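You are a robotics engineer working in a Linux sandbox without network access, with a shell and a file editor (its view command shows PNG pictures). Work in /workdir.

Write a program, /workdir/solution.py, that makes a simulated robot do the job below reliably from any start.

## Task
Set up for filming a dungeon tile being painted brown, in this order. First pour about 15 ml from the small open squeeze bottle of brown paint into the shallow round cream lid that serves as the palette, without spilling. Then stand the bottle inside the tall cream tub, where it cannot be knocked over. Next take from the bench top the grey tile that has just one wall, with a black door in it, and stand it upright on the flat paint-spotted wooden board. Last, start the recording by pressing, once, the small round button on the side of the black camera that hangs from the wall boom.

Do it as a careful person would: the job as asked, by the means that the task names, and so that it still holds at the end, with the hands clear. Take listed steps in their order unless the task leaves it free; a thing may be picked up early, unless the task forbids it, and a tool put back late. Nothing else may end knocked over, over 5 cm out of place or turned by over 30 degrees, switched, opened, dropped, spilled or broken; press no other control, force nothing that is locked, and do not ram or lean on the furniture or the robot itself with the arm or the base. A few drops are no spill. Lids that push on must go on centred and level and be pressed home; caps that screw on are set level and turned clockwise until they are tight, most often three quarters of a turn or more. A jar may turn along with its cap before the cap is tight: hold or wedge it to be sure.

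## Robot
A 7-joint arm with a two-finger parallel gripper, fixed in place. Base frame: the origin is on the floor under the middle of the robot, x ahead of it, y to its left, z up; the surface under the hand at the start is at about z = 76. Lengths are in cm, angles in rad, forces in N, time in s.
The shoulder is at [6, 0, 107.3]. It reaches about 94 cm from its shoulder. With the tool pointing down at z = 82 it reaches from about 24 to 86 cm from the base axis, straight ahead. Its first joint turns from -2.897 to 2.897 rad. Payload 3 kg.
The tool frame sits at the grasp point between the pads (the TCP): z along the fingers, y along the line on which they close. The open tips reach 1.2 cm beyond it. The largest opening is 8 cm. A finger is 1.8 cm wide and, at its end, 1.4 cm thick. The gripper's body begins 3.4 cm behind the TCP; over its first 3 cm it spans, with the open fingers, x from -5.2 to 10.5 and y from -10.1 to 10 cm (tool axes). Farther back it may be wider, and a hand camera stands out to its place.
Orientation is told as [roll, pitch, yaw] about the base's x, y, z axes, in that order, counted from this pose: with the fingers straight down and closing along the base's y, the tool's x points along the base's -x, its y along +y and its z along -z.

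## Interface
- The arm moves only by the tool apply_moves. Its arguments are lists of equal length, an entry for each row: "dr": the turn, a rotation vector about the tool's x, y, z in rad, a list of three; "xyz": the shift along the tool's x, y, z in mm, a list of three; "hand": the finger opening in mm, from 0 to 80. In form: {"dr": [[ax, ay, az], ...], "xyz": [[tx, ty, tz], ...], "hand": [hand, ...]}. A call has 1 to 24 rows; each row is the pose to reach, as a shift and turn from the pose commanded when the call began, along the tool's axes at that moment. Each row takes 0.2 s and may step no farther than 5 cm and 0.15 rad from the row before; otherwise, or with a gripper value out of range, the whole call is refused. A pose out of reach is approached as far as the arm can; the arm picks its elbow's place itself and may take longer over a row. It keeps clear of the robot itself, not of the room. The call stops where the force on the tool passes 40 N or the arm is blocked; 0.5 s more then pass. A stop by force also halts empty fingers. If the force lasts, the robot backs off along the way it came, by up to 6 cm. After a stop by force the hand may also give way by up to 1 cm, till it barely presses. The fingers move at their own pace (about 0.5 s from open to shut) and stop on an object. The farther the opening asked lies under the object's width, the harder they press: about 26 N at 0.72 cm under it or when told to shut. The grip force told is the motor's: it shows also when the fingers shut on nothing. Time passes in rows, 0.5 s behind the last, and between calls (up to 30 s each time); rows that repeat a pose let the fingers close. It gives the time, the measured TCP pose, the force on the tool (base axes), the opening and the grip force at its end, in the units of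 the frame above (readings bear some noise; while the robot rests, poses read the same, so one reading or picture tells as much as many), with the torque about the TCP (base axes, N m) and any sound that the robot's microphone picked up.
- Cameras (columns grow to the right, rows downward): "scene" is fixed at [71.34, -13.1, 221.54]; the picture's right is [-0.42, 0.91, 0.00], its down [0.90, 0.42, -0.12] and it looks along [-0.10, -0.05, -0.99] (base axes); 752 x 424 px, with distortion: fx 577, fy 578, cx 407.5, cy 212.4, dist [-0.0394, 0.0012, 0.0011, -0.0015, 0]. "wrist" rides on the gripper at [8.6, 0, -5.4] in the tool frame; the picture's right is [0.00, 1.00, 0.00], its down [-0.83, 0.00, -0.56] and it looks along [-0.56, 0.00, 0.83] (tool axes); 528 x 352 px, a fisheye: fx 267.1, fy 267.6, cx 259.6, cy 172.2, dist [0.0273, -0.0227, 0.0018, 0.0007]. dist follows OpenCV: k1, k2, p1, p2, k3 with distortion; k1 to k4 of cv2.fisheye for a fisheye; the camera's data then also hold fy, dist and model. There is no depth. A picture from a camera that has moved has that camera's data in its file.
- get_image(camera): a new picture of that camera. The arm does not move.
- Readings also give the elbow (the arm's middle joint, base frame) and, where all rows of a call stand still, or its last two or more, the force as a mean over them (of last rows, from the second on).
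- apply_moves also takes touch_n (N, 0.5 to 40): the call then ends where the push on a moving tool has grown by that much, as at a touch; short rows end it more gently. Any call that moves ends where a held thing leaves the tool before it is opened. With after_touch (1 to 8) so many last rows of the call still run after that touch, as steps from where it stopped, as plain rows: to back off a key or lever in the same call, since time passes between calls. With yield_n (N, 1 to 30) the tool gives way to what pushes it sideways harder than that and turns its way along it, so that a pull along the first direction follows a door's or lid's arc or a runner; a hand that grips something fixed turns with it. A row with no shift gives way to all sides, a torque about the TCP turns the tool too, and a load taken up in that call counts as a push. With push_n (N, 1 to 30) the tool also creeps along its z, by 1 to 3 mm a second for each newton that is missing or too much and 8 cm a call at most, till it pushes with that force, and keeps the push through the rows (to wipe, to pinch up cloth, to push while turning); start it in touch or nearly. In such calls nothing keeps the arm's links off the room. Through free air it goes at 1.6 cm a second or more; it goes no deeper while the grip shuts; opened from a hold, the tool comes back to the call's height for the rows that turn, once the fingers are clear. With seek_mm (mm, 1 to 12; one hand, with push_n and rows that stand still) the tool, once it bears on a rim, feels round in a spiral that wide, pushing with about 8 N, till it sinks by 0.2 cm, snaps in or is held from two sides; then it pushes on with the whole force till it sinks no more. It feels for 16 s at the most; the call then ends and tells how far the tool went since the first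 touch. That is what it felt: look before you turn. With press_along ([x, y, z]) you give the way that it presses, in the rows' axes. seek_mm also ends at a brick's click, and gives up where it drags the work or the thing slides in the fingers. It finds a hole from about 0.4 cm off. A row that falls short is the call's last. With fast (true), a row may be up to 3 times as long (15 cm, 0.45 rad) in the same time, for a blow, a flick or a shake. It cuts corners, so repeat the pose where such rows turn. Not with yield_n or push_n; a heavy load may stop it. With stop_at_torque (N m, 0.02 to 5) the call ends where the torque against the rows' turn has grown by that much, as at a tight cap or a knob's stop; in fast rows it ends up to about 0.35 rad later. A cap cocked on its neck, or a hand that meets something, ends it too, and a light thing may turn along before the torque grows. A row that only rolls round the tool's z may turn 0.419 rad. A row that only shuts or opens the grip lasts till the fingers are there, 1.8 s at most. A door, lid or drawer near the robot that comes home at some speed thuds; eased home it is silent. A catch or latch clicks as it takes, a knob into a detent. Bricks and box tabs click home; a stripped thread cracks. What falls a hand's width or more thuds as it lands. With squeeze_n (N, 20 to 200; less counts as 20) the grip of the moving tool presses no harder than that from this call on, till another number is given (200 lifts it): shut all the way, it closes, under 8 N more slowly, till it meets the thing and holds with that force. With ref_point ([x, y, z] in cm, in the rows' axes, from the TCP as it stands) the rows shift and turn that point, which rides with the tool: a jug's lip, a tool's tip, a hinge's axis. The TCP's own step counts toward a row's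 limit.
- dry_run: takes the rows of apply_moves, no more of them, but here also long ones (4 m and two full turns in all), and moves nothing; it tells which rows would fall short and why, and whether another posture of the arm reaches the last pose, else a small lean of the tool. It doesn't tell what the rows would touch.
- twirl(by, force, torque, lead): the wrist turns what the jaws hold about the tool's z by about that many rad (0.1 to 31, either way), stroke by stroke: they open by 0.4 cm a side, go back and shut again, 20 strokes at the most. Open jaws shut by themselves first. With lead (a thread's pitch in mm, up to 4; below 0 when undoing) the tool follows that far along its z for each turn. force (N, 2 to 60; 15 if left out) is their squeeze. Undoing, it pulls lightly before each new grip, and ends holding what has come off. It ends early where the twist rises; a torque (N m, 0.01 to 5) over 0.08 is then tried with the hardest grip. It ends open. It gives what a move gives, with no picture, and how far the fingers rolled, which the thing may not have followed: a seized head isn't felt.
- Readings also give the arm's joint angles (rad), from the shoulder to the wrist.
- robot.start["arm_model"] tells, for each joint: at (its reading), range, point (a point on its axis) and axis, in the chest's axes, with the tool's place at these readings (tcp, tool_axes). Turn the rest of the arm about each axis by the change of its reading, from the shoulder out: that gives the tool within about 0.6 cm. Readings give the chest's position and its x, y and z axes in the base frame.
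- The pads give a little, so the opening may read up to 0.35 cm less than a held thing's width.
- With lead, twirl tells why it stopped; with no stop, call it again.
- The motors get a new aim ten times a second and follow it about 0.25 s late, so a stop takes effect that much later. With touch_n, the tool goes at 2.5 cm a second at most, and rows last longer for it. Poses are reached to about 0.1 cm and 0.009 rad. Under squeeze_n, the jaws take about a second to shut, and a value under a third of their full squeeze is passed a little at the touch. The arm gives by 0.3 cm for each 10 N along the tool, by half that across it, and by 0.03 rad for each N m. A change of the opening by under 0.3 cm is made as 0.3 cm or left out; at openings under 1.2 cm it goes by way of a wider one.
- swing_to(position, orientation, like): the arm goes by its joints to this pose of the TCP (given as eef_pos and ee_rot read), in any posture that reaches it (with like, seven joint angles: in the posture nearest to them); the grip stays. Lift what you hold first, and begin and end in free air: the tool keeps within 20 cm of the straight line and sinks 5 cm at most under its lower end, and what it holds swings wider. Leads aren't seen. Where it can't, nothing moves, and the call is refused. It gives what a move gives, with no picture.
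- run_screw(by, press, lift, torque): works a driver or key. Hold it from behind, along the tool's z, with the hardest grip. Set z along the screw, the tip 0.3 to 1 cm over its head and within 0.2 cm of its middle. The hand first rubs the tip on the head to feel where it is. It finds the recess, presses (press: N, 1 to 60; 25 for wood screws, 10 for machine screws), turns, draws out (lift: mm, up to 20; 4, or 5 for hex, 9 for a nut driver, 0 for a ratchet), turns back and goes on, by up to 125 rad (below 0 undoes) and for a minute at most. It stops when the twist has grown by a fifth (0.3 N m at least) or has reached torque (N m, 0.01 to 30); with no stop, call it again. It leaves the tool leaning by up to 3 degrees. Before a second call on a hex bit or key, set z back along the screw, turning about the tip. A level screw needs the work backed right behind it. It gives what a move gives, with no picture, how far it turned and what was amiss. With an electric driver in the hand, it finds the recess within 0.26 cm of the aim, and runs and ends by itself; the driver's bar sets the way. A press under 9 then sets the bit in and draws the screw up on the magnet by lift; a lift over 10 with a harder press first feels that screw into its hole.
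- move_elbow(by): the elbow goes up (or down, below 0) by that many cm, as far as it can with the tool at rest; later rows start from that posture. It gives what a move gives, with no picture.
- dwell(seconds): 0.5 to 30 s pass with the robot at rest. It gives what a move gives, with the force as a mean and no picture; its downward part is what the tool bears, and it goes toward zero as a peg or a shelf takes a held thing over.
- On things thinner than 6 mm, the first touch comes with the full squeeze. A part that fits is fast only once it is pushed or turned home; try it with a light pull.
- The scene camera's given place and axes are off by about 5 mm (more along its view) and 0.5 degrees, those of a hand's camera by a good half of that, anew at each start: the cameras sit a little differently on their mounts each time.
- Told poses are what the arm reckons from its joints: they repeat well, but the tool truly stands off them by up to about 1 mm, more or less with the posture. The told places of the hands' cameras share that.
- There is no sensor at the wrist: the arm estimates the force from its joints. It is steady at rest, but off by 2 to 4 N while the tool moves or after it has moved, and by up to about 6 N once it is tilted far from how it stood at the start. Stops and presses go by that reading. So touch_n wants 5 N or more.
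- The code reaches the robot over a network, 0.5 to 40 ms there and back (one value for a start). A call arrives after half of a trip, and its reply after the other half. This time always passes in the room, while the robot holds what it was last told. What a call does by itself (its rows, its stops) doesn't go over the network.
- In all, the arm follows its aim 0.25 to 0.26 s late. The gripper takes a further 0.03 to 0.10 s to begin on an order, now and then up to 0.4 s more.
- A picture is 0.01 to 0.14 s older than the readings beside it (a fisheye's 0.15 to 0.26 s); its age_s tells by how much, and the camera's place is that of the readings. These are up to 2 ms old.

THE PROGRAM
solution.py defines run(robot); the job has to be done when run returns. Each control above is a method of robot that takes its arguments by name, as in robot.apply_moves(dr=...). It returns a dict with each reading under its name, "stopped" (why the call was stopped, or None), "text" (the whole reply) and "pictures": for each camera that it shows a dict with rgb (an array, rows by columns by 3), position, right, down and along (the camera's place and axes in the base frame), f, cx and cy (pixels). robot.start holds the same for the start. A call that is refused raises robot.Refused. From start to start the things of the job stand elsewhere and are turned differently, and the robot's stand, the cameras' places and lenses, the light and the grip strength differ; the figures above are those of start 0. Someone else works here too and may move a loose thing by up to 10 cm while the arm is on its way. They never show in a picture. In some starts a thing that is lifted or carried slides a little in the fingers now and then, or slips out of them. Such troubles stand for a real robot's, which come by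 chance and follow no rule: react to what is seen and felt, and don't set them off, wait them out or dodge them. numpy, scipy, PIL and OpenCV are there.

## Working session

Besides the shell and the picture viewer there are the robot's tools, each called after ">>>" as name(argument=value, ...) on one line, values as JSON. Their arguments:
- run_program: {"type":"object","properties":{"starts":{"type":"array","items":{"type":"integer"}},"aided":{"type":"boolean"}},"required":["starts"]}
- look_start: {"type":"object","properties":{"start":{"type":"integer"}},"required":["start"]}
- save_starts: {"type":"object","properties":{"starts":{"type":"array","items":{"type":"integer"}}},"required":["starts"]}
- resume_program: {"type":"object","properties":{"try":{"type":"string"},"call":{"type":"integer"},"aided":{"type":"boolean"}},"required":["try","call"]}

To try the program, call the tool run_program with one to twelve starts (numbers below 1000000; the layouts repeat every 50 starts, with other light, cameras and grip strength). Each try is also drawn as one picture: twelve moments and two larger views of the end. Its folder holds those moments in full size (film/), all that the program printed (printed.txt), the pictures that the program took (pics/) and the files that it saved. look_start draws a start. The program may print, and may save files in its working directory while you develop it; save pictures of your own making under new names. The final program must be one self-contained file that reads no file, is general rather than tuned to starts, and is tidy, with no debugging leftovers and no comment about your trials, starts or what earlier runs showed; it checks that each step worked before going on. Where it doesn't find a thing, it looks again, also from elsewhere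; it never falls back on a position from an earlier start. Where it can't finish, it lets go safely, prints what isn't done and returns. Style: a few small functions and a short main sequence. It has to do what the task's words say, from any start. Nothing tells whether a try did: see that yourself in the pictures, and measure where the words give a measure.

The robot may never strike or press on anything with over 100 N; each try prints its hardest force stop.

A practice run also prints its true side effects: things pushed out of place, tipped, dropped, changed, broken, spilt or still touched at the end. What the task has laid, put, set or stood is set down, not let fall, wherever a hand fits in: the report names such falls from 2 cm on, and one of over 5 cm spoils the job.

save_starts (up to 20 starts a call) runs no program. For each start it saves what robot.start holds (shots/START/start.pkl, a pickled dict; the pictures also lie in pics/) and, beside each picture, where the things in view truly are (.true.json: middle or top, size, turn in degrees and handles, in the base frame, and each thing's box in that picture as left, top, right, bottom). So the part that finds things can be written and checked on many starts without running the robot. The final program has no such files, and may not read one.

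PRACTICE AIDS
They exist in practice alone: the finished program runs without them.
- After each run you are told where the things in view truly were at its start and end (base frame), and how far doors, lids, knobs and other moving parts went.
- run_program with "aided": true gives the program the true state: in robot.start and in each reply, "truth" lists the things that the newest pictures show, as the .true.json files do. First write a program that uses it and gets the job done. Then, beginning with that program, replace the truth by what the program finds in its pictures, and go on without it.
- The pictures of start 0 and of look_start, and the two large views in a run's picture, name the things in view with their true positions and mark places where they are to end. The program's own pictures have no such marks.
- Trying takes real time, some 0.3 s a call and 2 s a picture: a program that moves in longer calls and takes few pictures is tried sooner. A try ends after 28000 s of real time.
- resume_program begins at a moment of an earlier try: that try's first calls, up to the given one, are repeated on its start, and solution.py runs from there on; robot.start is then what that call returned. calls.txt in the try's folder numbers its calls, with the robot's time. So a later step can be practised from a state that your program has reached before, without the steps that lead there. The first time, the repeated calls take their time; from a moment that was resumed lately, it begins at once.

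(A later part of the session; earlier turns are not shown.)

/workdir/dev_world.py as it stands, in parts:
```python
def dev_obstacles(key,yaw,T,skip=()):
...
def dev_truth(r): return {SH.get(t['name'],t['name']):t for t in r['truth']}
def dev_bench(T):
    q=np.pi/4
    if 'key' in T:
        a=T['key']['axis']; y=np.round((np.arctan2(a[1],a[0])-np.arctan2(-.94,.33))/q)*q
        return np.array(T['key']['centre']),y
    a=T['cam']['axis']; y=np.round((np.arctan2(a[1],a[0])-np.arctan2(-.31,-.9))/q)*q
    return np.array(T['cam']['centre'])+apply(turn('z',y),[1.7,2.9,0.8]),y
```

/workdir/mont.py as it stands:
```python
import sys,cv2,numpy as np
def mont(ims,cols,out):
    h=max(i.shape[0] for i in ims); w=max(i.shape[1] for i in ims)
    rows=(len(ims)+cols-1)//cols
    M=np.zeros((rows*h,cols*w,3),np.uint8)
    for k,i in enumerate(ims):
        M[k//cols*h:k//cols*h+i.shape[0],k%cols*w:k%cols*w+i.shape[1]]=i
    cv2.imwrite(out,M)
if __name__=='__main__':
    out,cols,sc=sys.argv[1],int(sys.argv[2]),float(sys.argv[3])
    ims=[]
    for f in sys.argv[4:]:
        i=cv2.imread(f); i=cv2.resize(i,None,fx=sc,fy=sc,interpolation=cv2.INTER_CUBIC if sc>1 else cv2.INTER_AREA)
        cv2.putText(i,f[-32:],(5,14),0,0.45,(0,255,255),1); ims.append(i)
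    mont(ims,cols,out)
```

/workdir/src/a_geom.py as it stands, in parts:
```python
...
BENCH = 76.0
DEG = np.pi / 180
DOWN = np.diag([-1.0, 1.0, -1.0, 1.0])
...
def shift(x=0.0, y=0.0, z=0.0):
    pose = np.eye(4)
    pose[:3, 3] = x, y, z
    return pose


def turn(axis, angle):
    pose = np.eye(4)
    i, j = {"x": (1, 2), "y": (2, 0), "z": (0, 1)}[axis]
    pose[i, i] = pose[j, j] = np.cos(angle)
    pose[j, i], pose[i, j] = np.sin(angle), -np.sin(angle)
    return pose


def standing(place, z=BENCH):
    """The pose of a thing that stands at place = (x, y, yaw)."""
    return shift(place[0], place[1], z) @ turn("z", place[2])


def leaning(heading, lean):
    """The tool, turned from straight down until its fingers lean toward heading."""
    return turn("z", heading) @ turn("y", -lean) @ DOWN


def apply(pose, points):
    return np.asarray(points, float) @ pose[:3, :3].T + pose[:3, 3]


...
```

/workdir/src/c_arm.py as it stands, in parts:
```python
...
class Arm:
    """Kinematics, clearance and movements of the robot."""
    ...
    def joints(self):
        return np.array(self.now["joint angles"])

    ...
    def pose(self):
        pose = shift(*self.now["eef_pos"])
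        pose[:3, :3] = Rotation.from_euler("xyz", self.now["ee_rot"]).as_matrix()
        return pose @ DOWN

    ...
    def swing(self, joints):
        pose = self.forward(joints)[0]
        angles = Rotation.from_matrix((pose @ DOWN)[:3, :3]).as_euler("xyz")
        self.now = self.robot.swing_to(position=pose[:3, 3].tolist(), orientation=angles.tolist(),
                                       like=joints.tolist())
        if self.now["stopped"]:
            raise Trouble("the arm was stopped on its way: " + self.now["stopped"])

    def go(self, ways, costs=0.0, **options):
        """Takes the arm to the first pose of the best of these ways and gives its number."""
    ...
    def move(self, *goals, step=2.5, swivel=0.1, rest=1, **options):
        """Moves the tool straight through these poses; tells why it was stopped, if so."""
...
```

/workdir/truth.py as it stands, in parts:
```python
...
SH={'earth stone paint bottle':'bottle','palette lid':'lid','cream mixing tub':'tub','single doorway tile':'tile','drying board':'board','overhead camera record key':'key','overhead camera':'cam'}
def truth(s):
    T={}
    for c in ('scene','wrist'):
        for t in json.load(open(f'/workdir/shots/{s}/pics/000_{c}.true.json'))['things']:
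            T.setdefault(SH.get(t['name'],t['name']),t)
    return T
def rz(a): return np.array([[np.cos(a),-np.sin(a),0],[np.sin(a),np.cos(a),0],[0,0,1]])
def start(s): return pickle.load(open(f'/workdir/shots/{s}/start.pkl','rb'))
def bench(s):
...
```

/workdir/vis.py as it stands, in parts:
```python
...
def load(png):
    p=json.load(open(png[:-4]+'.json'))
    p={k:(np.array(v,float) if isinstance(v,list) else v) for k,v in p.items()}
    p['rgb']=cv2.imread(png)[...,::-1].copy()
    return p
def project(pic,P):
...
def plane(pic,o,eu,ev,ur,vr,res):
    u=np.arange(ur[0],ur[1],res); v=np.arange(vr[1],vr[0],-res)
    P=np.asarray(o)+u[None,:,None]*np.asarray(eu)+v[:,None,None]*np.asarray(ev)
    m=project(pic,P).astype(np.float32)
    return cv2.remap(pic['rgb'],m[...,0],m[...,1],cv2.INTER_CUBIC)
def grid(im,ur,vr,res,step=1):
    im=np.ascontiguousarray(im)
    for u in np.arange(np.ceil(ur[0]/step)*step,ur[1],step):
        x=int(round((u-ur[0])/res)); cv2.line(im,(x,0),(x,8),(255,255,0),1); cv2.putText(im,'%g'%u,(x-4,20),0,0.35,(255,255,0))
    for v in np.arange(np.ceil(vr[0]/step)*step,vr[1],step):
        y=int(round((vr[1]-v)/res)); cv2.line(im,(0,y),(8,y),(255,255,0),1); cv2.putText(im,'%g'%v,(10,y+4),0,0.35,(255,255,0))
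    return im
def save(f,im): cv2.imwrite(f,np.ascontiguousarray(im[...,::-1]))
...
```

>>> run_program(starts=[24], aided=true)

```text
start 24: the program ran to its end; ended at 121 s after 62 calls; force stops 0; side effects: earth stone is still touched; picture: runs/008_start24/film.png
truly, at the start (base frame, cm): earth stone paint bottle middle [31.9, 56.2, 81.1], turned -120.0 degrees; palette lid middle [56.5, 41.5, 76.9], turned 133.0 degrees; cream mixing tub middle [73.0, 57.1, 80.0], turned 151.0 degrees; single doorway tile middle [51.6, 61.1, 78.9], turned -68.0 degrees; drying board middle [21.5, 42.9, 76.3], turned 13.0 degrees; overhead camera middle [55.6, 21.6, 102.7], turned to -35.0 degrees (shut -35.0, open 35.0)
truly, at the end (base frame, cm): earth stone paint bottle middle [50.6, 43.0, 83.5], turned -83.0 degrees; palette lid middle [56.5, 41.5, 76.9], turned 133.0 degrees; cream mixing tub middle [73.0, 57.1, 80.0], turned 151.0 degrees; single doorway tile middle [51.6, 61.1, 78.9], turned -68.0 degrees; drying board middle [21.5, 42.9, 76.3], turned 13.0 degrees; earth stone paint bottle cap middle [46.0, 53.0, 77.9], turned -45.0 degrees; rinse water cup middle [71.1, 37.8, 81.0], turned -45.0 degrees; corner doorway tile middle [64.1, 22.8, 78.9], turned -155.0 degrees; overhead camera middle [55.6, 21.6, 102.7], turned to -35.0 degrees (shut -35.0, open 35.0); blue acrylic bottle middle [59.3, 76.8, 85.8], turned -62.0 degrees; blue acrylic bottle cap middle [59.3, 76.8, 96.5], turned -62.0 degrees; fine paint brush middle [70.6, 12.6, 76.3], turned 131.0 degrees; gold paint bottle middle [78.7, 68.6, 86.4], turned -9.0 degrees; clear drip cup middle [78.4, 69.9, 81.0], turned -45.0 degrees; clear mixing cup middle [86.4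, 60.1, 83.8], turned -45.0 degrees; clear mixing cup middle [86.4, 60.1, 82.4], turned -45.0 degrees
truly, parts that move: overhead camera turns from -35 (shut) to 35 (open) degrees: -35 at the start, -35 to -35 on the way, -35 at the end
at 8.1 [0.0, -0.2, 2.7] 8.0 0 {}
grip 12.0 [-0.5, 0.0, 2.6] 3.12 0 {}
up 13.6 [-0.8, 0.2, 0.9] 3.12 0 {}
34 (np.float64(2.8797932657906435), 0) [np.float64(1.1735844828643929), np.float64(4.338142050635115), np.float64(105.63640189035087)]
L0 17.7 [-0.4, 0.7, 0.9] 3.12 45 {}
a0 21.0 [0.1, 0.7, -1.0] 3.12 84 {}
b0 25.6 [0.2, 0.8, -1.0] 3.12 84 {}
L1 28.9 [-0.8, -0.1, 0.6] 3.12 45 {}
a1 32.3 [-0.2, 0.8, -1.0] 3.12 84 {}
b1 44.9 [-0.4, 0.8, -0.4] 3.12 84 {}
L2 48.2 [0.5, -0.6, 0.6] 3.12 45 {}
a2 51.8 [0.3, 0.9, -0.2] 3.12 90 {}
b2 56.3 [0.3, 1.0, -0.3] 3.11 90 {}
L3 59.9 [0.2, 0.0, 0.6] 3.11 45 {}
a3 63.5 [0.6, 0.9, -0.1] 3.11 90 {}
b3 68.0 [0.7, 0.8, 0.0] 3.11 90 {}
L4 71.6 [-0.4, -0.1, 0.6] 3.11 45 {}
a4 75.3 [0.5, 0.1, -0.7] 3.11 95 {}
b4 79.9 [0.5, 0.2, -0.7] 3.11 95 {}
L5 83.7 [0.3, -0.3, 0.1] 3.11 45 {}
a5 87.4 [0.8, 1.6, -0.9] 3.11 95 {}
b5 92.0 [0.9, 1.6, -0.9] 3.11 95 {}
L6 95.7 [-0.9, 0.1, 0.7] 3.11 45 {}
a6 99.7 [-0.8, 1.3, -0.4] 3.11 100 {}
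b6 104.2 [-0.7, 1.4, -0.3] 3.11 100 {}
L7 108.2 [0.0, 0.3, -0.1] 3.11 45 {}
a7 112.2 [0.7, 1.0, 0.1] 3.11 100 {}
b7 116.7 [0.8, 0.9, 0.2] 3.11 100 {}
L8 120.7 [0.5, 0.4, 0.8] 3.11 45 {}
```

```bash
cd /workdir; cat > m5.py <<'E'
import sys,pickle,cv2,numpy as np
from mont import mont
log=pickle.load(open(sys.argv[1]+'/log.pkl','rb'))
y0,y1,x0,x1,sc=eval(sys.argv[3]); ims=[]
for n,r,p in log:
    if n in sys.argv[4:]:
        i=p['pictures']['wrist']['rgb'][...,::-1].copy()
        i=cv2.resize(i[y0:y1,x0:x1],None,fx=sc,fy=sc,interpolation=cv2.INTER_CUBIC); cv2.putText(i,n,(5,14),0,0.5,(0,255,255),1); ims.append(i)
mont(ims,int(sys.argv[2]),'v/a.png')
E
python3 m5.py runs/008_start24 5 0,130,190,320,2.4 L0 L1 L2 L3 L4 L5 L6 L7 L8; cp v/a.png v/b.png; python3 m5.py runs/008_start24 6 200,352,180,330,1.75 a0 b0 b1 a2 b2 b3 a4 b4 b5 a6 b6 b7
```

```text
(no output)
```

View /workdir/v/b.png

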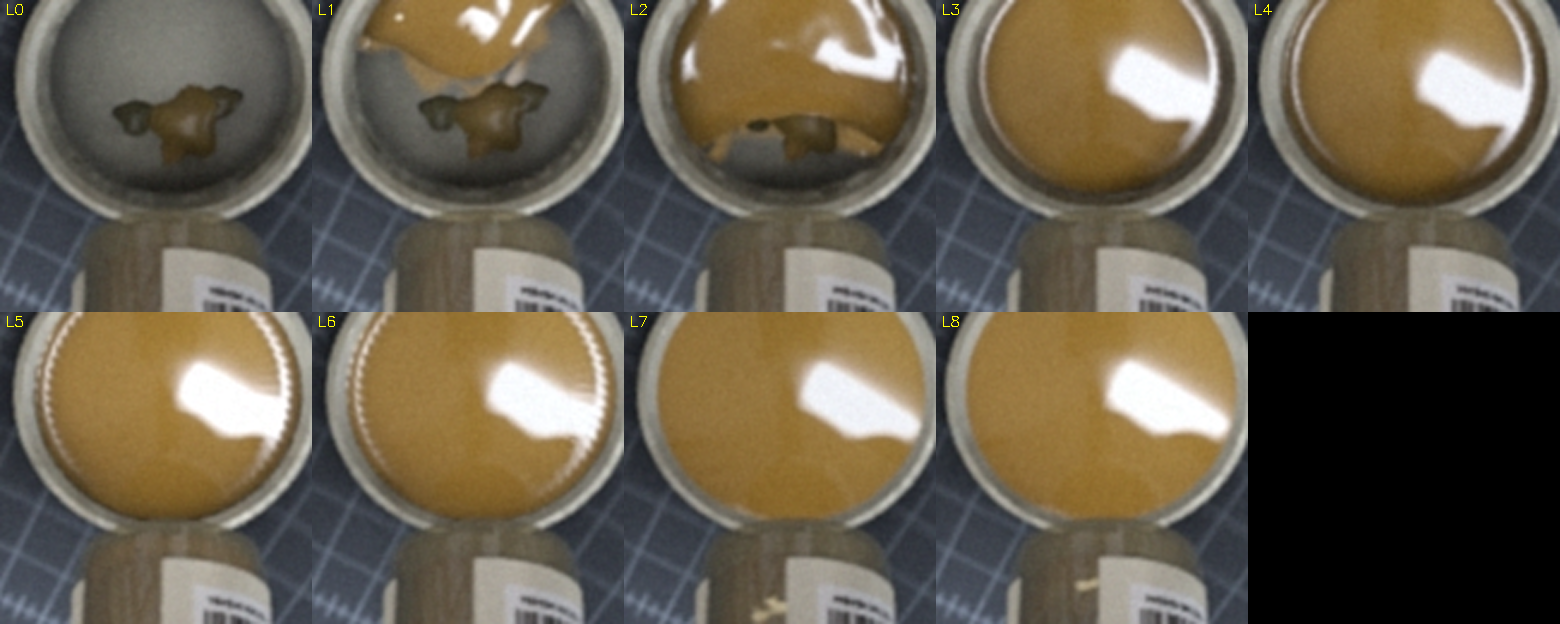

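View /workdir/v/a.png

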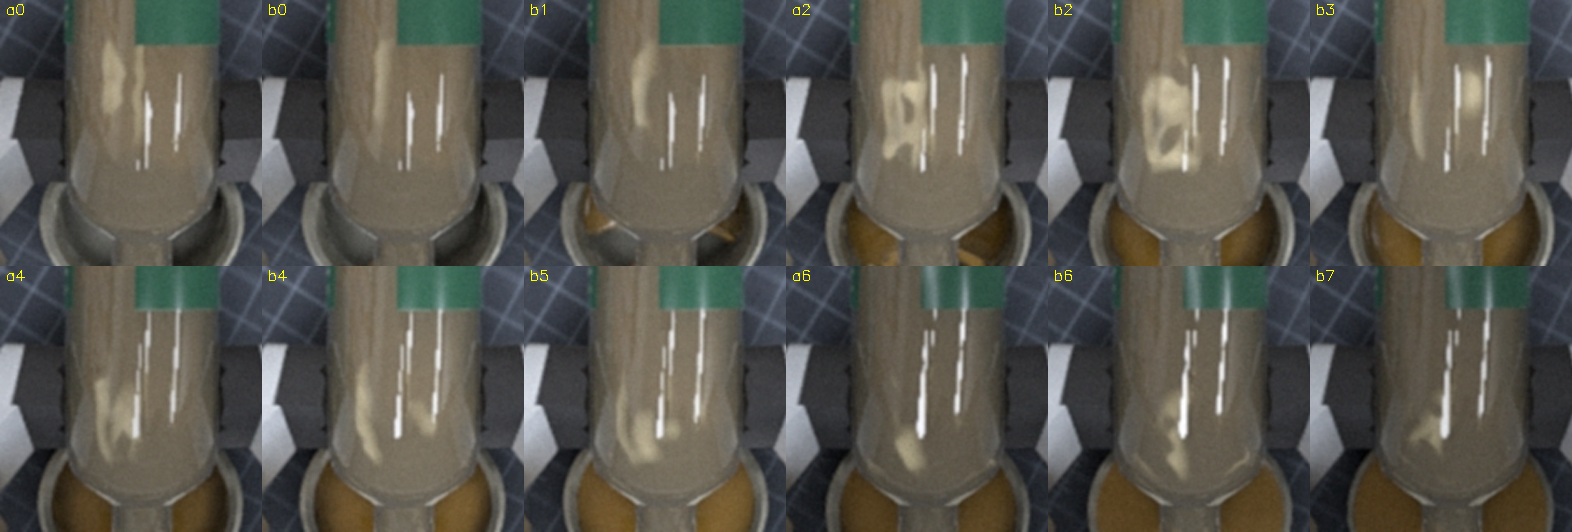

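```bash
cd /workdir; cat > ex6.py <<'E'
import pickle,time
def pour_pose(lid,psi,phi,th,G):
    h=max(4.2,10.1*np.cos(th)+1.05*np.sin(th)+1.8)
    return shift(lid[0],lid[1],BENCH+h)@turn('z',psi)@shift(-0.0)@turn('y',th)@shift(-0.55,0,-10.1)@turn('z',phi)@G
def run(robot):
    arm=Arm(robot); T=dev_truth(robot.start); key,yaw=dev_bench(T); log=[]
    def snap(n):
        r=robot.get_image(camera='wrist'); log.append((n,arm.now,r)); 
    arm.obstacles=dev_obstacles(key,yaw,T,['bottle'])
    b=T['bottle']['centre']; a=45*DEG; G=shift(0,0,6.9)@leaning(0,a)
    hs=np.arange(0,360,15)*DEG
    ways=[[standing([b[0],b[1],h])@G@shift(0,0,-d) for d in (9,6,3,0)] for h in hs]
    k=arm.go(ways); W=ways[k]; snap('pre')
    arm.move(ways[k][-1]); snap('at')
    arm.opening=0; arm.move(arm.pose,rest=6,squeeze_n=20); snap('grip')
    arm.move(shift(0,0,8)@arm.pose); snap('up')
    Gi=np.linalg.inv(G); arm.load=np.c_[apply(Gi,[[0,0,z] for z in (1.4,3.2,5,7)]),[1.9]*4]; arm.keep_up=Gi[:3,2]
    l=np.array(T['lid']['centre'])+OFF
    C=list(product(hs,[-15*DEG,0,15*DEG]))
    look=lambda p:shift(l[0],l[1],BENCH+5)@turn('z',p)@shift(4)@turn('y',45*DEG)@G
    ways=[[look(p)]+[pour_pose(l,p,f,th*DEG,G) for th in (45,60,75,90)] for p,f in C]
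    k=arm.go(ways,[abs(f)*3 for p,f in C])
    snap('L0')
    P=lambda th:pour_pose(l,*C[k],th*DEG,G)
    arm.move(P(45),P(60),P(75),P(TH))
    for i in range(20):
        snap('t%d'%i); arm.now=robot.dwell(seconds=1)
    arm.move(P(75),P(60),P(45),look(C[k][0])); snap('L1')
    arm.go([[shift(0,0,8)@W[-1]]]); arm.move(W[-1]); snap('down')
    arm.opening=8; arm.move(W[-1],rest=4); snap('open'); arm.move(W[0]); snap('away'); arm.load=np.zeros((0,4)); arm.keep_up=None
    arm.obstacles=dev_obstacles(key,yaw,T)
    for el,d in ((88,14),(60,14),(45,14),(30,16)):
        cam=lambda h:shift(l[0],l[1],77.3)@turn('z',h)@turn('y',(el-56)*DEG)@shift(-0.56*d,0,0.83*d)@DOWN@shift(-8.6,0,5.4)
        arm.go([[cam(h)] for h in hs]); snap('v%d'%el)
    pickle.dump(log,open('log.pkl','wb'))
E
(cat src/a_geom.py src/c_arm.py dev_world.py ex6.py; echo "OFF=[-8,0,0];TH=90") > solution.py
```

```text
(no output)
```

>>> run_program(starts=[24], aided=true)

```text
start 24: the program ran to its end; ended at 73 s after 76 calls; force stops 0; side effects: spilled 19 ml or g; something was spilt; picture: runs/009_start24/film.png
truly, at the start (base frame, cm): earth stone paint bottle middle [31.9, 56.2, 81.1], turned -120.0 degrees; palette lid middle [56.5, 41.5, 76.9], turned 133.0 degrees; cream mixing tub middle [73.0, 57.1, 80.0], turned 151.0 degrees; single doorway tile middle [51.6, 61.1, 78.9], turned -68.0 degrees; drying board middle [21.5, 42.9, 76.3], turned 13.0 degrees; overhead camera middle [55.6, 21.6, 102.7], turned to -35.0 degrees (shut -35.0, open 35.0)
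truly, at the end (base frame, cm): earth stone paint bottle middle [31.9, 56.3, 81.1], turned -121.0 degrees; palette lid middle [56.5, 41.5, 76.9], turned 133.0 degrees; cream mixing tub middle [73.0, 57.1, 80.0], turned 151.0 degrees; single doorway tile middle [51.6, 61.1, 78.9], turned -68.0 degrees; drying board middle [21.5, 42.9, 76.3], turned 13.0 degrees; earth stone paint bottle cap middle [46.0, 53.0, 77.9], turned -45.0 degrees; corner doorway tile middle [64.1, 22.8, 78.9], turned -155.0 degrees; rinse water cup middle [71.1, 37.8, 81.0], turned -45.0 degrees; overhead camera middle [55.6, 21.6, 102.7], turned to -35.0 degrees (shut -35.0, open 35.0); fine paint brush middle [70.6, 12.6, 76.3], turned 131.0 degrees; blue acrylic bottle middle [59.3, 76.8, 85.8], turned -62.0 degrees; used paper towel middle [59.1, 1.1, 76.4], its own corners [[62.9, 10.4, 76.9], [49.3, 0.5, 76.0], [55.4, -8.3, 76.4], [68.9, 1.6, 76.3]], 100% lying open; blue acrylic bottle cap middle [59.3, 76.8, 96.5], turned -62.0 degrees; gold paint bottle middle [78.7, 68.6, 86.4], turned -9.0 degrees; grey floor tile middle [17.0, 72.1, 76.4], turned -40.0 degrees
truly, parts that move: overhead camera turns from -35 (shut) to 35 (open) degrees: -35 at the start, -35 to -35 on the way, -35 at the end
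```

```bash
cd /workdir; (cat src/a_geom.py src/c_arm.py dev_world.py ex6.py; echo "OFF=[0,0,0];TH=90") > solution.py
```

```text
(no output)
```

>>> run_program(starts=[24], aided=true)

```text
start 24: the program ran to its end; ended at 73 s after 75 calls; force stops 0; side effects: none; picture: runs/010_start24/film.png
truly, at the start (base frame, cm): earth stone paint bottle middle [31.9, 56.2, 81.1], turned -120.0 degrees; palette lid middle [56.5, 41.5, 76.9], turned 133.0 degrees; cream mixing tub middle [73.0, 57.1, 80.0], turned 151.0 degrees; single doorway tile middle [51.6, 61.1, 78.9], turned -68.0 degrees; drying board middle [21.5, 42.9, 76.3], turned 13.0 degrees; overhead camera middle [55.6, 21.6, 102.7], turned to -35.0 degrees (shut -35.0, open 35.0)
truly, at the end (base frame, cm): earth stone paint bottle middle [31.9, 56.3, 81.1], turned -120.0 degrees; palette lid middle [56.5, 41.5, 76.9], turned 133.0 degrees; cream mixing tub middle [73.0, 57.1, 80.0], turned 151.0 degrees; single doorway tile middle [51.6, 61.1, 78.9], turned -68.0 degrees; drying board middle [21.5, 42.9, 76.3], turned 13.0 degrees; rinse water cup middle [71.1, 37.8, 81.0], turned -45.0 degrees; earth stone paint bottle cap middle [46.0, 53.0, 77.9], turned -45.0 degrees; corner doorway tile middle [64.1, 22.8, 78.9], turned -155.0 degrees; overhead camera middle [55.6, 21.6, 102.7], turned to -35.0 degrees (shut -35.0, open 35.0); gold paint bottle middle [78.7, 68.6, 86.4], turned -9.0 degrees; clear mixing cup middle [86.4, 60.1, 83.8], turned -45.0 degrees; blue acrylic bottle middle [59.3, 76.8, 85.8], turned -62.0 degrees; clear mixing cup middle [86.4, 60.1, 82.4], turned -45.0 degrees; clear mixing cup middle [86.4, 60.1, 81.0], turned -45.0 degrees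; clear drip cup middle [78.4, 69.9, 81.0], turned -45.0 degrees; blue acrylic bottle cap middle [59.3, 76.8, 96.5], turned -62.0 degrees
truly, parts that move: overhead camera turns from -35 (shut) to 35 (open) degrees: -35 at the start, -35 to -35 on the way, -35 at the end
```

```bash
cd /workdir; cat > m6.py <<'E'
import sys,pickle
from vis import *
log={n:(r,p['pictures']['wrist']) for n,r,p in pickle.load(open(sys.argv[1]+'/log.pkl','rb'))}
c=np.array([56.5,41.5,77.8])
ims=[]
for n in ('L0','L1','v88','v60','v45','v30'):
    p=log[n][1]; d=c-p['position']; print(n,d.round(2)); d[2]=0; d=np.cross([0,0,1],p['right']); d/=np.linalg.norm(d)
    ims.append(grid(plane(p,c,[d[1],-d[0],0],d,(-3.5,3.5),(-3.5,3.5),0.014),(-3.5,3.5),(-3.5,3.5),0.014))
save('v/a.png',np.vstack([np.hstack(ims[:3]),np.hstack(ims[3:])]))
E
python3 m6.py runs/010_start24
```

```text
L0 [  0.28   0.06 -13.56]
L1 [ 3.100e-01 -1.000e-02 -1.351e+01]
v88 [ -0.42  -0.17 -13.49]
v60 [ -4.88  -4.85 -11.66]
v45 [-6.99 -6.88 -9.41]
v30 [ -6.9  -11.91  -7.55]
```

View /workdir/v/a.png

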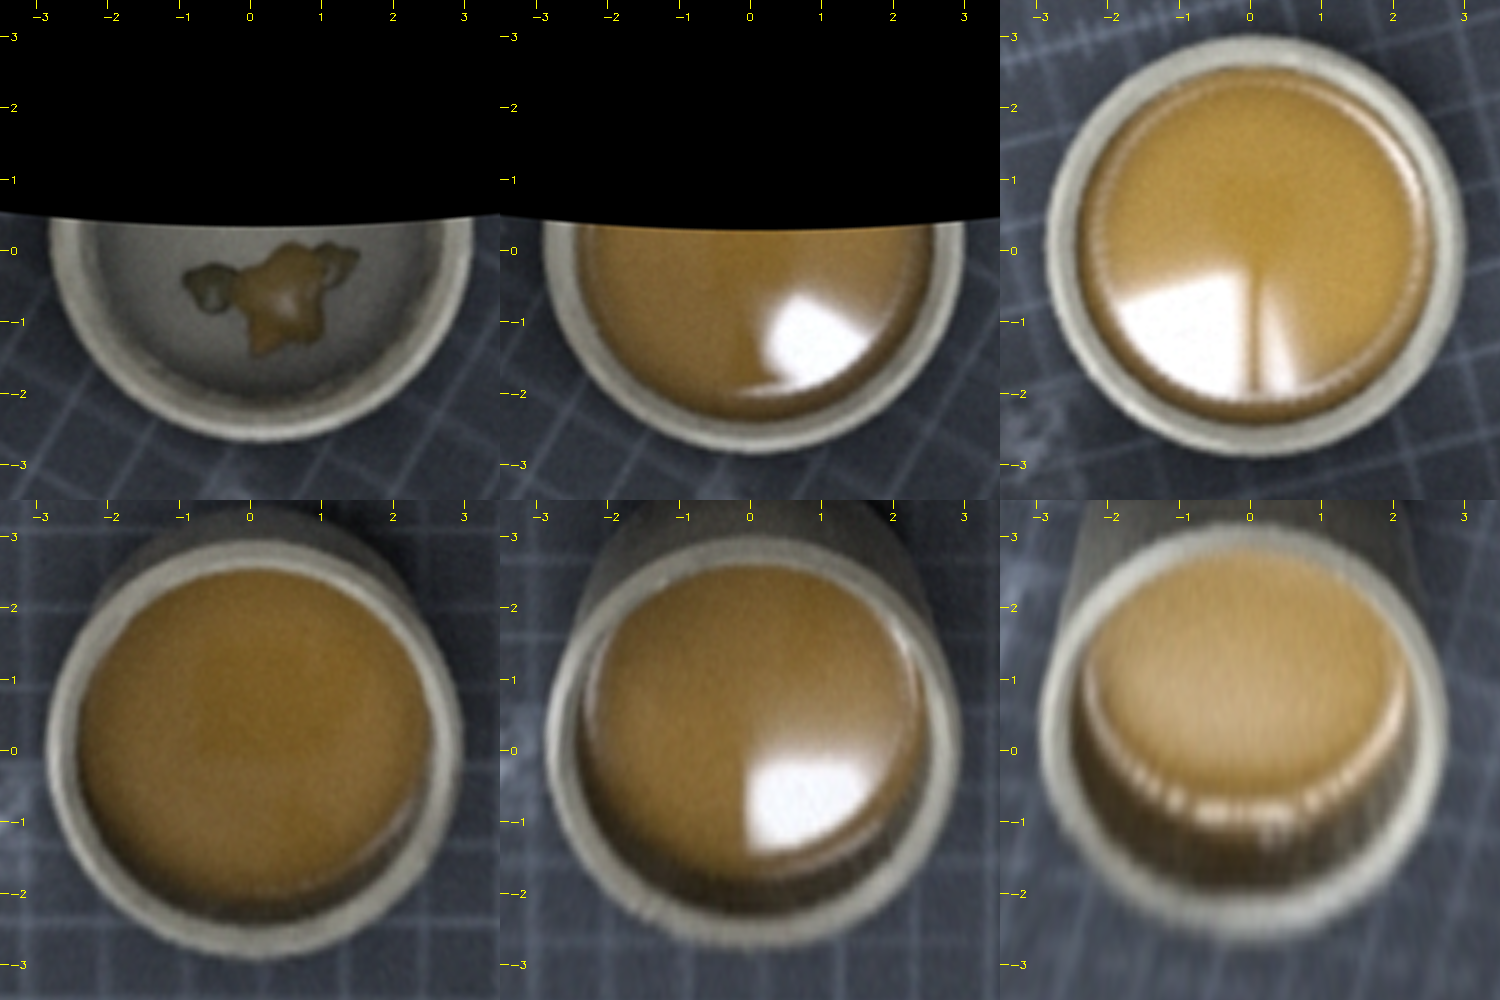

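```bash
cd /workdir; cat > m7.py <<'E'
from truth import *
import cv2
def feats(rgb,s=0.8):
    v=np.log(cv2.GaussianBlur(rgb.astype(np.float32),(0,0),s)+8)
    r,g,b=v[...,0],v[...,1],v[...,2]
    f=np.stack([(r+g+b)/3,r-b,2*g-r-b],-1)
    flat=cv2.blur(f,(5,5))[::3,::3].reshape(-1,3)
    m=np.median(flat[flat[:,1]<np.percentile(flat[:,1],20)],0)
    for _ in range(3): m=np.median(flat[(abs(flat-m)<[.5,.12,.1]).all(1)],0)
    return f-m,m
if __name__=='__main__':
    S={}
    for s in range(40):
        T=truth(s); b=bench(s)
        for c in ('scene','wrist'):
            p=start(s)['pictures'][c]; f,m=feats(p['rgb'])
            if s<6: print(s,c,m.round(2))
            vis={SH.get(t['name']) for t in json.load(open(f'shots/{s}/pics/000_{c}.true.json'))['things'] if 'box' in t}
            def add(n,P):
                uv=project(p,P).round().astype(int); ok=(uv>=0).all(1)&(uv<f.shape[1::-1]).all(1)
                S.setdefault(n,[]).extend(f[uv[ok,1],uv[ok,0]])
            a=np.linspace(0,6.28,24); C=np.c_[np.cos(a),np.sin(a),0*a]
            for n,P in dict(bottle=[[0,0,z] for z in np.linspace(0,3,8)],lid=C*2,tub=C*2.5,tile=C*1.5-[0,0,2],board=C*4).items():
                if n in vis: add(n,np.array(T[n]['centre'])+P)
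            if c=='scene' and b is not None:
                R=rz(b[1])
                add('cam',b[0]+[0,0,103]+(C*1.5+[-2,-3,0])@R.T)
                add('mat',b[0]+[0,0,76]+(C*25+[8,22,0])@R.T)
                add('floor',b[0]+[0,0,76]+(C*3+[-30,-10,0])@R.T)
                add('paper',b[0]+[0,0,76]+(C*3+[-13,-20,0])@R.T)
                add('cup',b[0]+[0,0,79]+(C*1.5+[21.5,-4,0])@R.T)
    for n,v in S.items():
        print(n.ljust(7),*[np.percentile(np.array(v)[:,k],[5,25,50,75,95]).round(2) for k in range(3)])
E
python3 m7.py
```

```text
0 scene [ 4.4  -0.35  0.01]
0 wrist [ 4.45 -0.19 -0.03]
1 scene [ 4.44 -0.22 -0.02]
1 wrist [ 4.4  -0.26 -0.  ]
2 scene [ 4.42 -0.14  0.  ]
2 wrist [ 4.36 -0.18 -0.03]
3 scene [ 4.39 -0.13 -0.05]
3 wrist [ 4.44 -0.23 -0.03]
4 scene [ 4.43 -0.23  0.01]
4 wrist [ 4.41 -0.21 -0.02]
5 scene [ 4.17 -0.19 -0.01]
5 wrist [ 4.23 -0.12 -0.03]
bottle  [-0.13  0.03  0.12  0.25  0.44] [0.36 0.47 0.52 0.58 0.66] [0.07 0.11 0.13 0.15 0.18]
lid     [-0.06  0.33  0.45  0.55  0.69] [0.16 0.25 0.27 0.28 0.41] [0.05 0.08 0.09 0.11 0.15]
tub     [-0.21  0.21  0.41  0.6   0.74] [0.3  0.36 0.39 0.42 0.47] [0.12 0.16 0.18 0.2  0.24]
tile    [-0.12  0.34  0.5   0.61  0.75] [0.11 0.12 0.13 0.13 0.16] [-0.03 -0.01 -0.01 -0.    0.01]
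board   [0.43 0.62 0.69 0.75 0.82] [0.35 0.43 0.46 0.47 0.52] [0.03 0.04 0.05 0.06 0.09]
cam     [-1.09 -0.91 -0.77 -0.6   0.17] [0.06 0.11 0.15 0.18 0.21] [-0.06 -0.02  0.    0.02  0.06]
mat     [-0.29 -0.05  0.03  0.14  0.6 ] [-0.02 -0.01  0.    0.02  0.41] [-0.04 -0.02  0.    0.03  0.06]
floor   [-0.91  0.11  0.18  0.24  0.35] [0.15 0.35 0.37 0.38 0.39] [0.01 0.16 0.18 0.19 0.21]
paper   [-0.91  0.86  0.96  1.03  1.13] [0.12 0.16 0.17 0.18 0.19] [-0.02  0.01  0.02  0.02  0.03]
cup     [-0.89 -0.8  -0.75 -0.47  0.01] [0.06 0.17 0.2  0.22 0.24] [-0.02  0.01  0.03  0.05  0.08]
```

```bash
cd /workdir; cat > ex7.py <<'E'
import pickle,time
def run(robot):
    arm=Arm(robot); log=[]
    def snap(n,c='wrist'):
        r=robot.get_image(camera=c); log.append((n,arm.now,r))
    s=robot.start['pictures']['scene']
    mid=s['position']+s['along']*(BENCH-s['position'][2])/s['along'][2]
    az=np.arctan2(mid[1],mid[0])
    p=arm.pose; p[:2,3]*=32/np.linalg.norm(p[:2,3]); p[2,3]=124
    arm.move(p,step=4)
    for d in sorted((-0.9,0.9),key=lambda d:abs(az+d-arm.joints[0])):
        q=np.array([az+d,-0.85,0,2.3,0,1.45,0.55*d]); arm.swing(q); snap('s','scene'); snap('w')
    print(az,mid,arm.pose.round(2))
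    pickle.dump((robot.start,log),open('log.pkl','wb'))
E
cat src/a_geom.py src/c_arm.py ex7.py > solution.py
```

```text
(no output)
```

>>> run_program(starts=[20,35], aided=true)

```text
start 20: the program ran to its end; ended at 7 s after 7 calls; force stops 0; side effects: none; picture: runs/011_start20/film.png
truly, at the start (base frame, cm): earth stone paint bottle middle [65.2, 39.2, 81.1], turned -33.0 degrees; palette lid middle [44.3, 23.7, 76.9], turned -177.0 degrees; cream mixing tub middle [83.7, 27.0, 80.0], turned 173.0 degrees; single doorway tile middle [57.9, 24.1, 78.9], turned 141.0 degrees; drying board middle [34.4, 41.2, 76.3], turned 88.0 degrees; overhead camera record key middle [46.3, 8.9, 103.5], slid to -0.0 (shut 0.0, open 0.2); overhead camera middle [44.6, 6.0, 102.7], turned to -35.0 degrees (shut -35.0, open 35.0); camera boom middle [72.1, 4.2, 142.0], turned to -12.0 degrees (shut -12.0, open 75.0)
truly, at the end (base frame, cm): earth stone paint bottle middle [65.2, 39.2, 81.1], turned -33.0 degrees; palette lid middle [44.3, 23.7, 76.9], turned -177.0 degrees; cream mixing tub middle [83.7, 27.0, 80.0], turned 173.0 degrees; single doorway tile middle [57.9, 24.1, 78.9], turned 141.0 degrees; drying board middle [34.4, 41.2, 76.3], turned 88.0 degrees; overhead camera middle [44.6, 6.0, 102.7], turned to -35.0 degrees (shut -35.0, open 35.0); coiled steel cable middle [30.2, -42.0, 105.7]; sealed pink model paint middle [57.9, -48.7, 125.8], turned 180.0 degrees; spare toggle switch middle [34.8, -51.5, 109.3], turned to -20.0 degrees (shut -20.0, open 20.0); camera boom middle [72.1, 4.2, 142.0], turned to -12.0 degrees (shut -12.0, open 75.0); sealed white model paint middle [60.7, -48.7, 125.8], turned 180.0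 degrees; crumpled grey mailer bag middle [45.7, -50.2, 107.4], its own corners [[40.2, -41.8, 105.8], [38.6, -56.5, 106.2], [51.4, -58.2, 105.6], [53.0, -43.4, 106.2]], 70% lying open
truly, parts that move: overhead camera record key slides from 0 (shut) to 2 (open) mm: -0 at the start, -0 to -0 on the way, -0 at the end; overhead camera turns from -35 (shut) to 35 (open) degrees: -35 at the start, -35 to -35 on the way, -35 at the end; camera boom turns from -12 (shut) to 75 (open) degrees: -12 at the start, -12 to -12 on the way, -12 at the end; spare toggle switch turns from -20 (shut) to 20 (open) degrees: -20 at the start, -20 to -20 on the way, -20 at the end
0.4595549530776632 [43.53670723 21.54608126 76.        ] [[-9.7000e-01 -4.0000e-02  2.2000e-01  3.5250e+01]
 [-6.0000e-02  9.9000e-01 -1.0000e-01 -1.3780e+01]
 [-2.1000e-01 -1.1000e-01 -9.7000e-01  1.2918e+02]
 [ 0.0000e+00  0.0000e+00  0.0000e+00  1.0000e+00]]

start 35: the program ran to its end; ended at 8 s after 7 calls; force stops 0; side effects: none; picture: runs/011_start35/film.png
truly, at the start (base frame, cm): earth stone paint bottle middle [18.0, -76.1, 81.1], turned -109.0 degrees; palette lid middle [5.3, -75.4, 76.9], turned -34.0 degrees; cream mixing tub middle [33.0, -59.8, 80.0], turned 67.0 degrees; single doorway tile middle [23.8, -55.1, 78.9], turned 112.0 degrees; drying board middle [-1.1, -64.7, 76.3], turned 62.0 degrees; overhead camera record key middle [10.7, -75.9, 103.5], slid to -0.0 (shut 0.0, open 0.2)
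truly, at the end (base frame, cm): earth stone paint bottle middle [18.0, -76.1, 81.1], turned -109.0 degrees; palette lid middle [5.3, -75.4, 76.9], turned -34.0 degrees; cream mixing tub middle [33.0, -59.8, 80.0], turned 67.0 degrees; single doorway tile middle [23.8, -55.1, 78.9], turned 112.0 degrees; drying board middle [-1.1, -64.7, 76.3], turned 62.0 degrees; overhead camera record key middle [10.7, -75.9, 103.5], slid to -0.0 (shut 0.0, open 0.2)
truly, parts that move: overhead camera record key slides from 0 (shut) to 2 (open) mm: -0 at the start, -0 to -0 on the way, -0 at the end
-1.4338792175994752 [  7.38279497 -53.58427373  76.        ] [[ 2.400e-01  9.600e-01 -1.700e-01 -1.637e+01]
 [ 9.500e-01 -2.700e-01 -1.800e-01 -2.342e+01]
 [-2.100e-01 -1.100e-01 -9.700e-01  1.292e+02]
 [ 0.000e+00  0.000e+00  0.000e+00  1.000e+00]]
```

```bash
cd /workdir; python3 mont.py v/a.png 4 0.6 $(ls runs/011_start{20,35}/pics/00[1-9]*.png)
```

```text
(no output)
```

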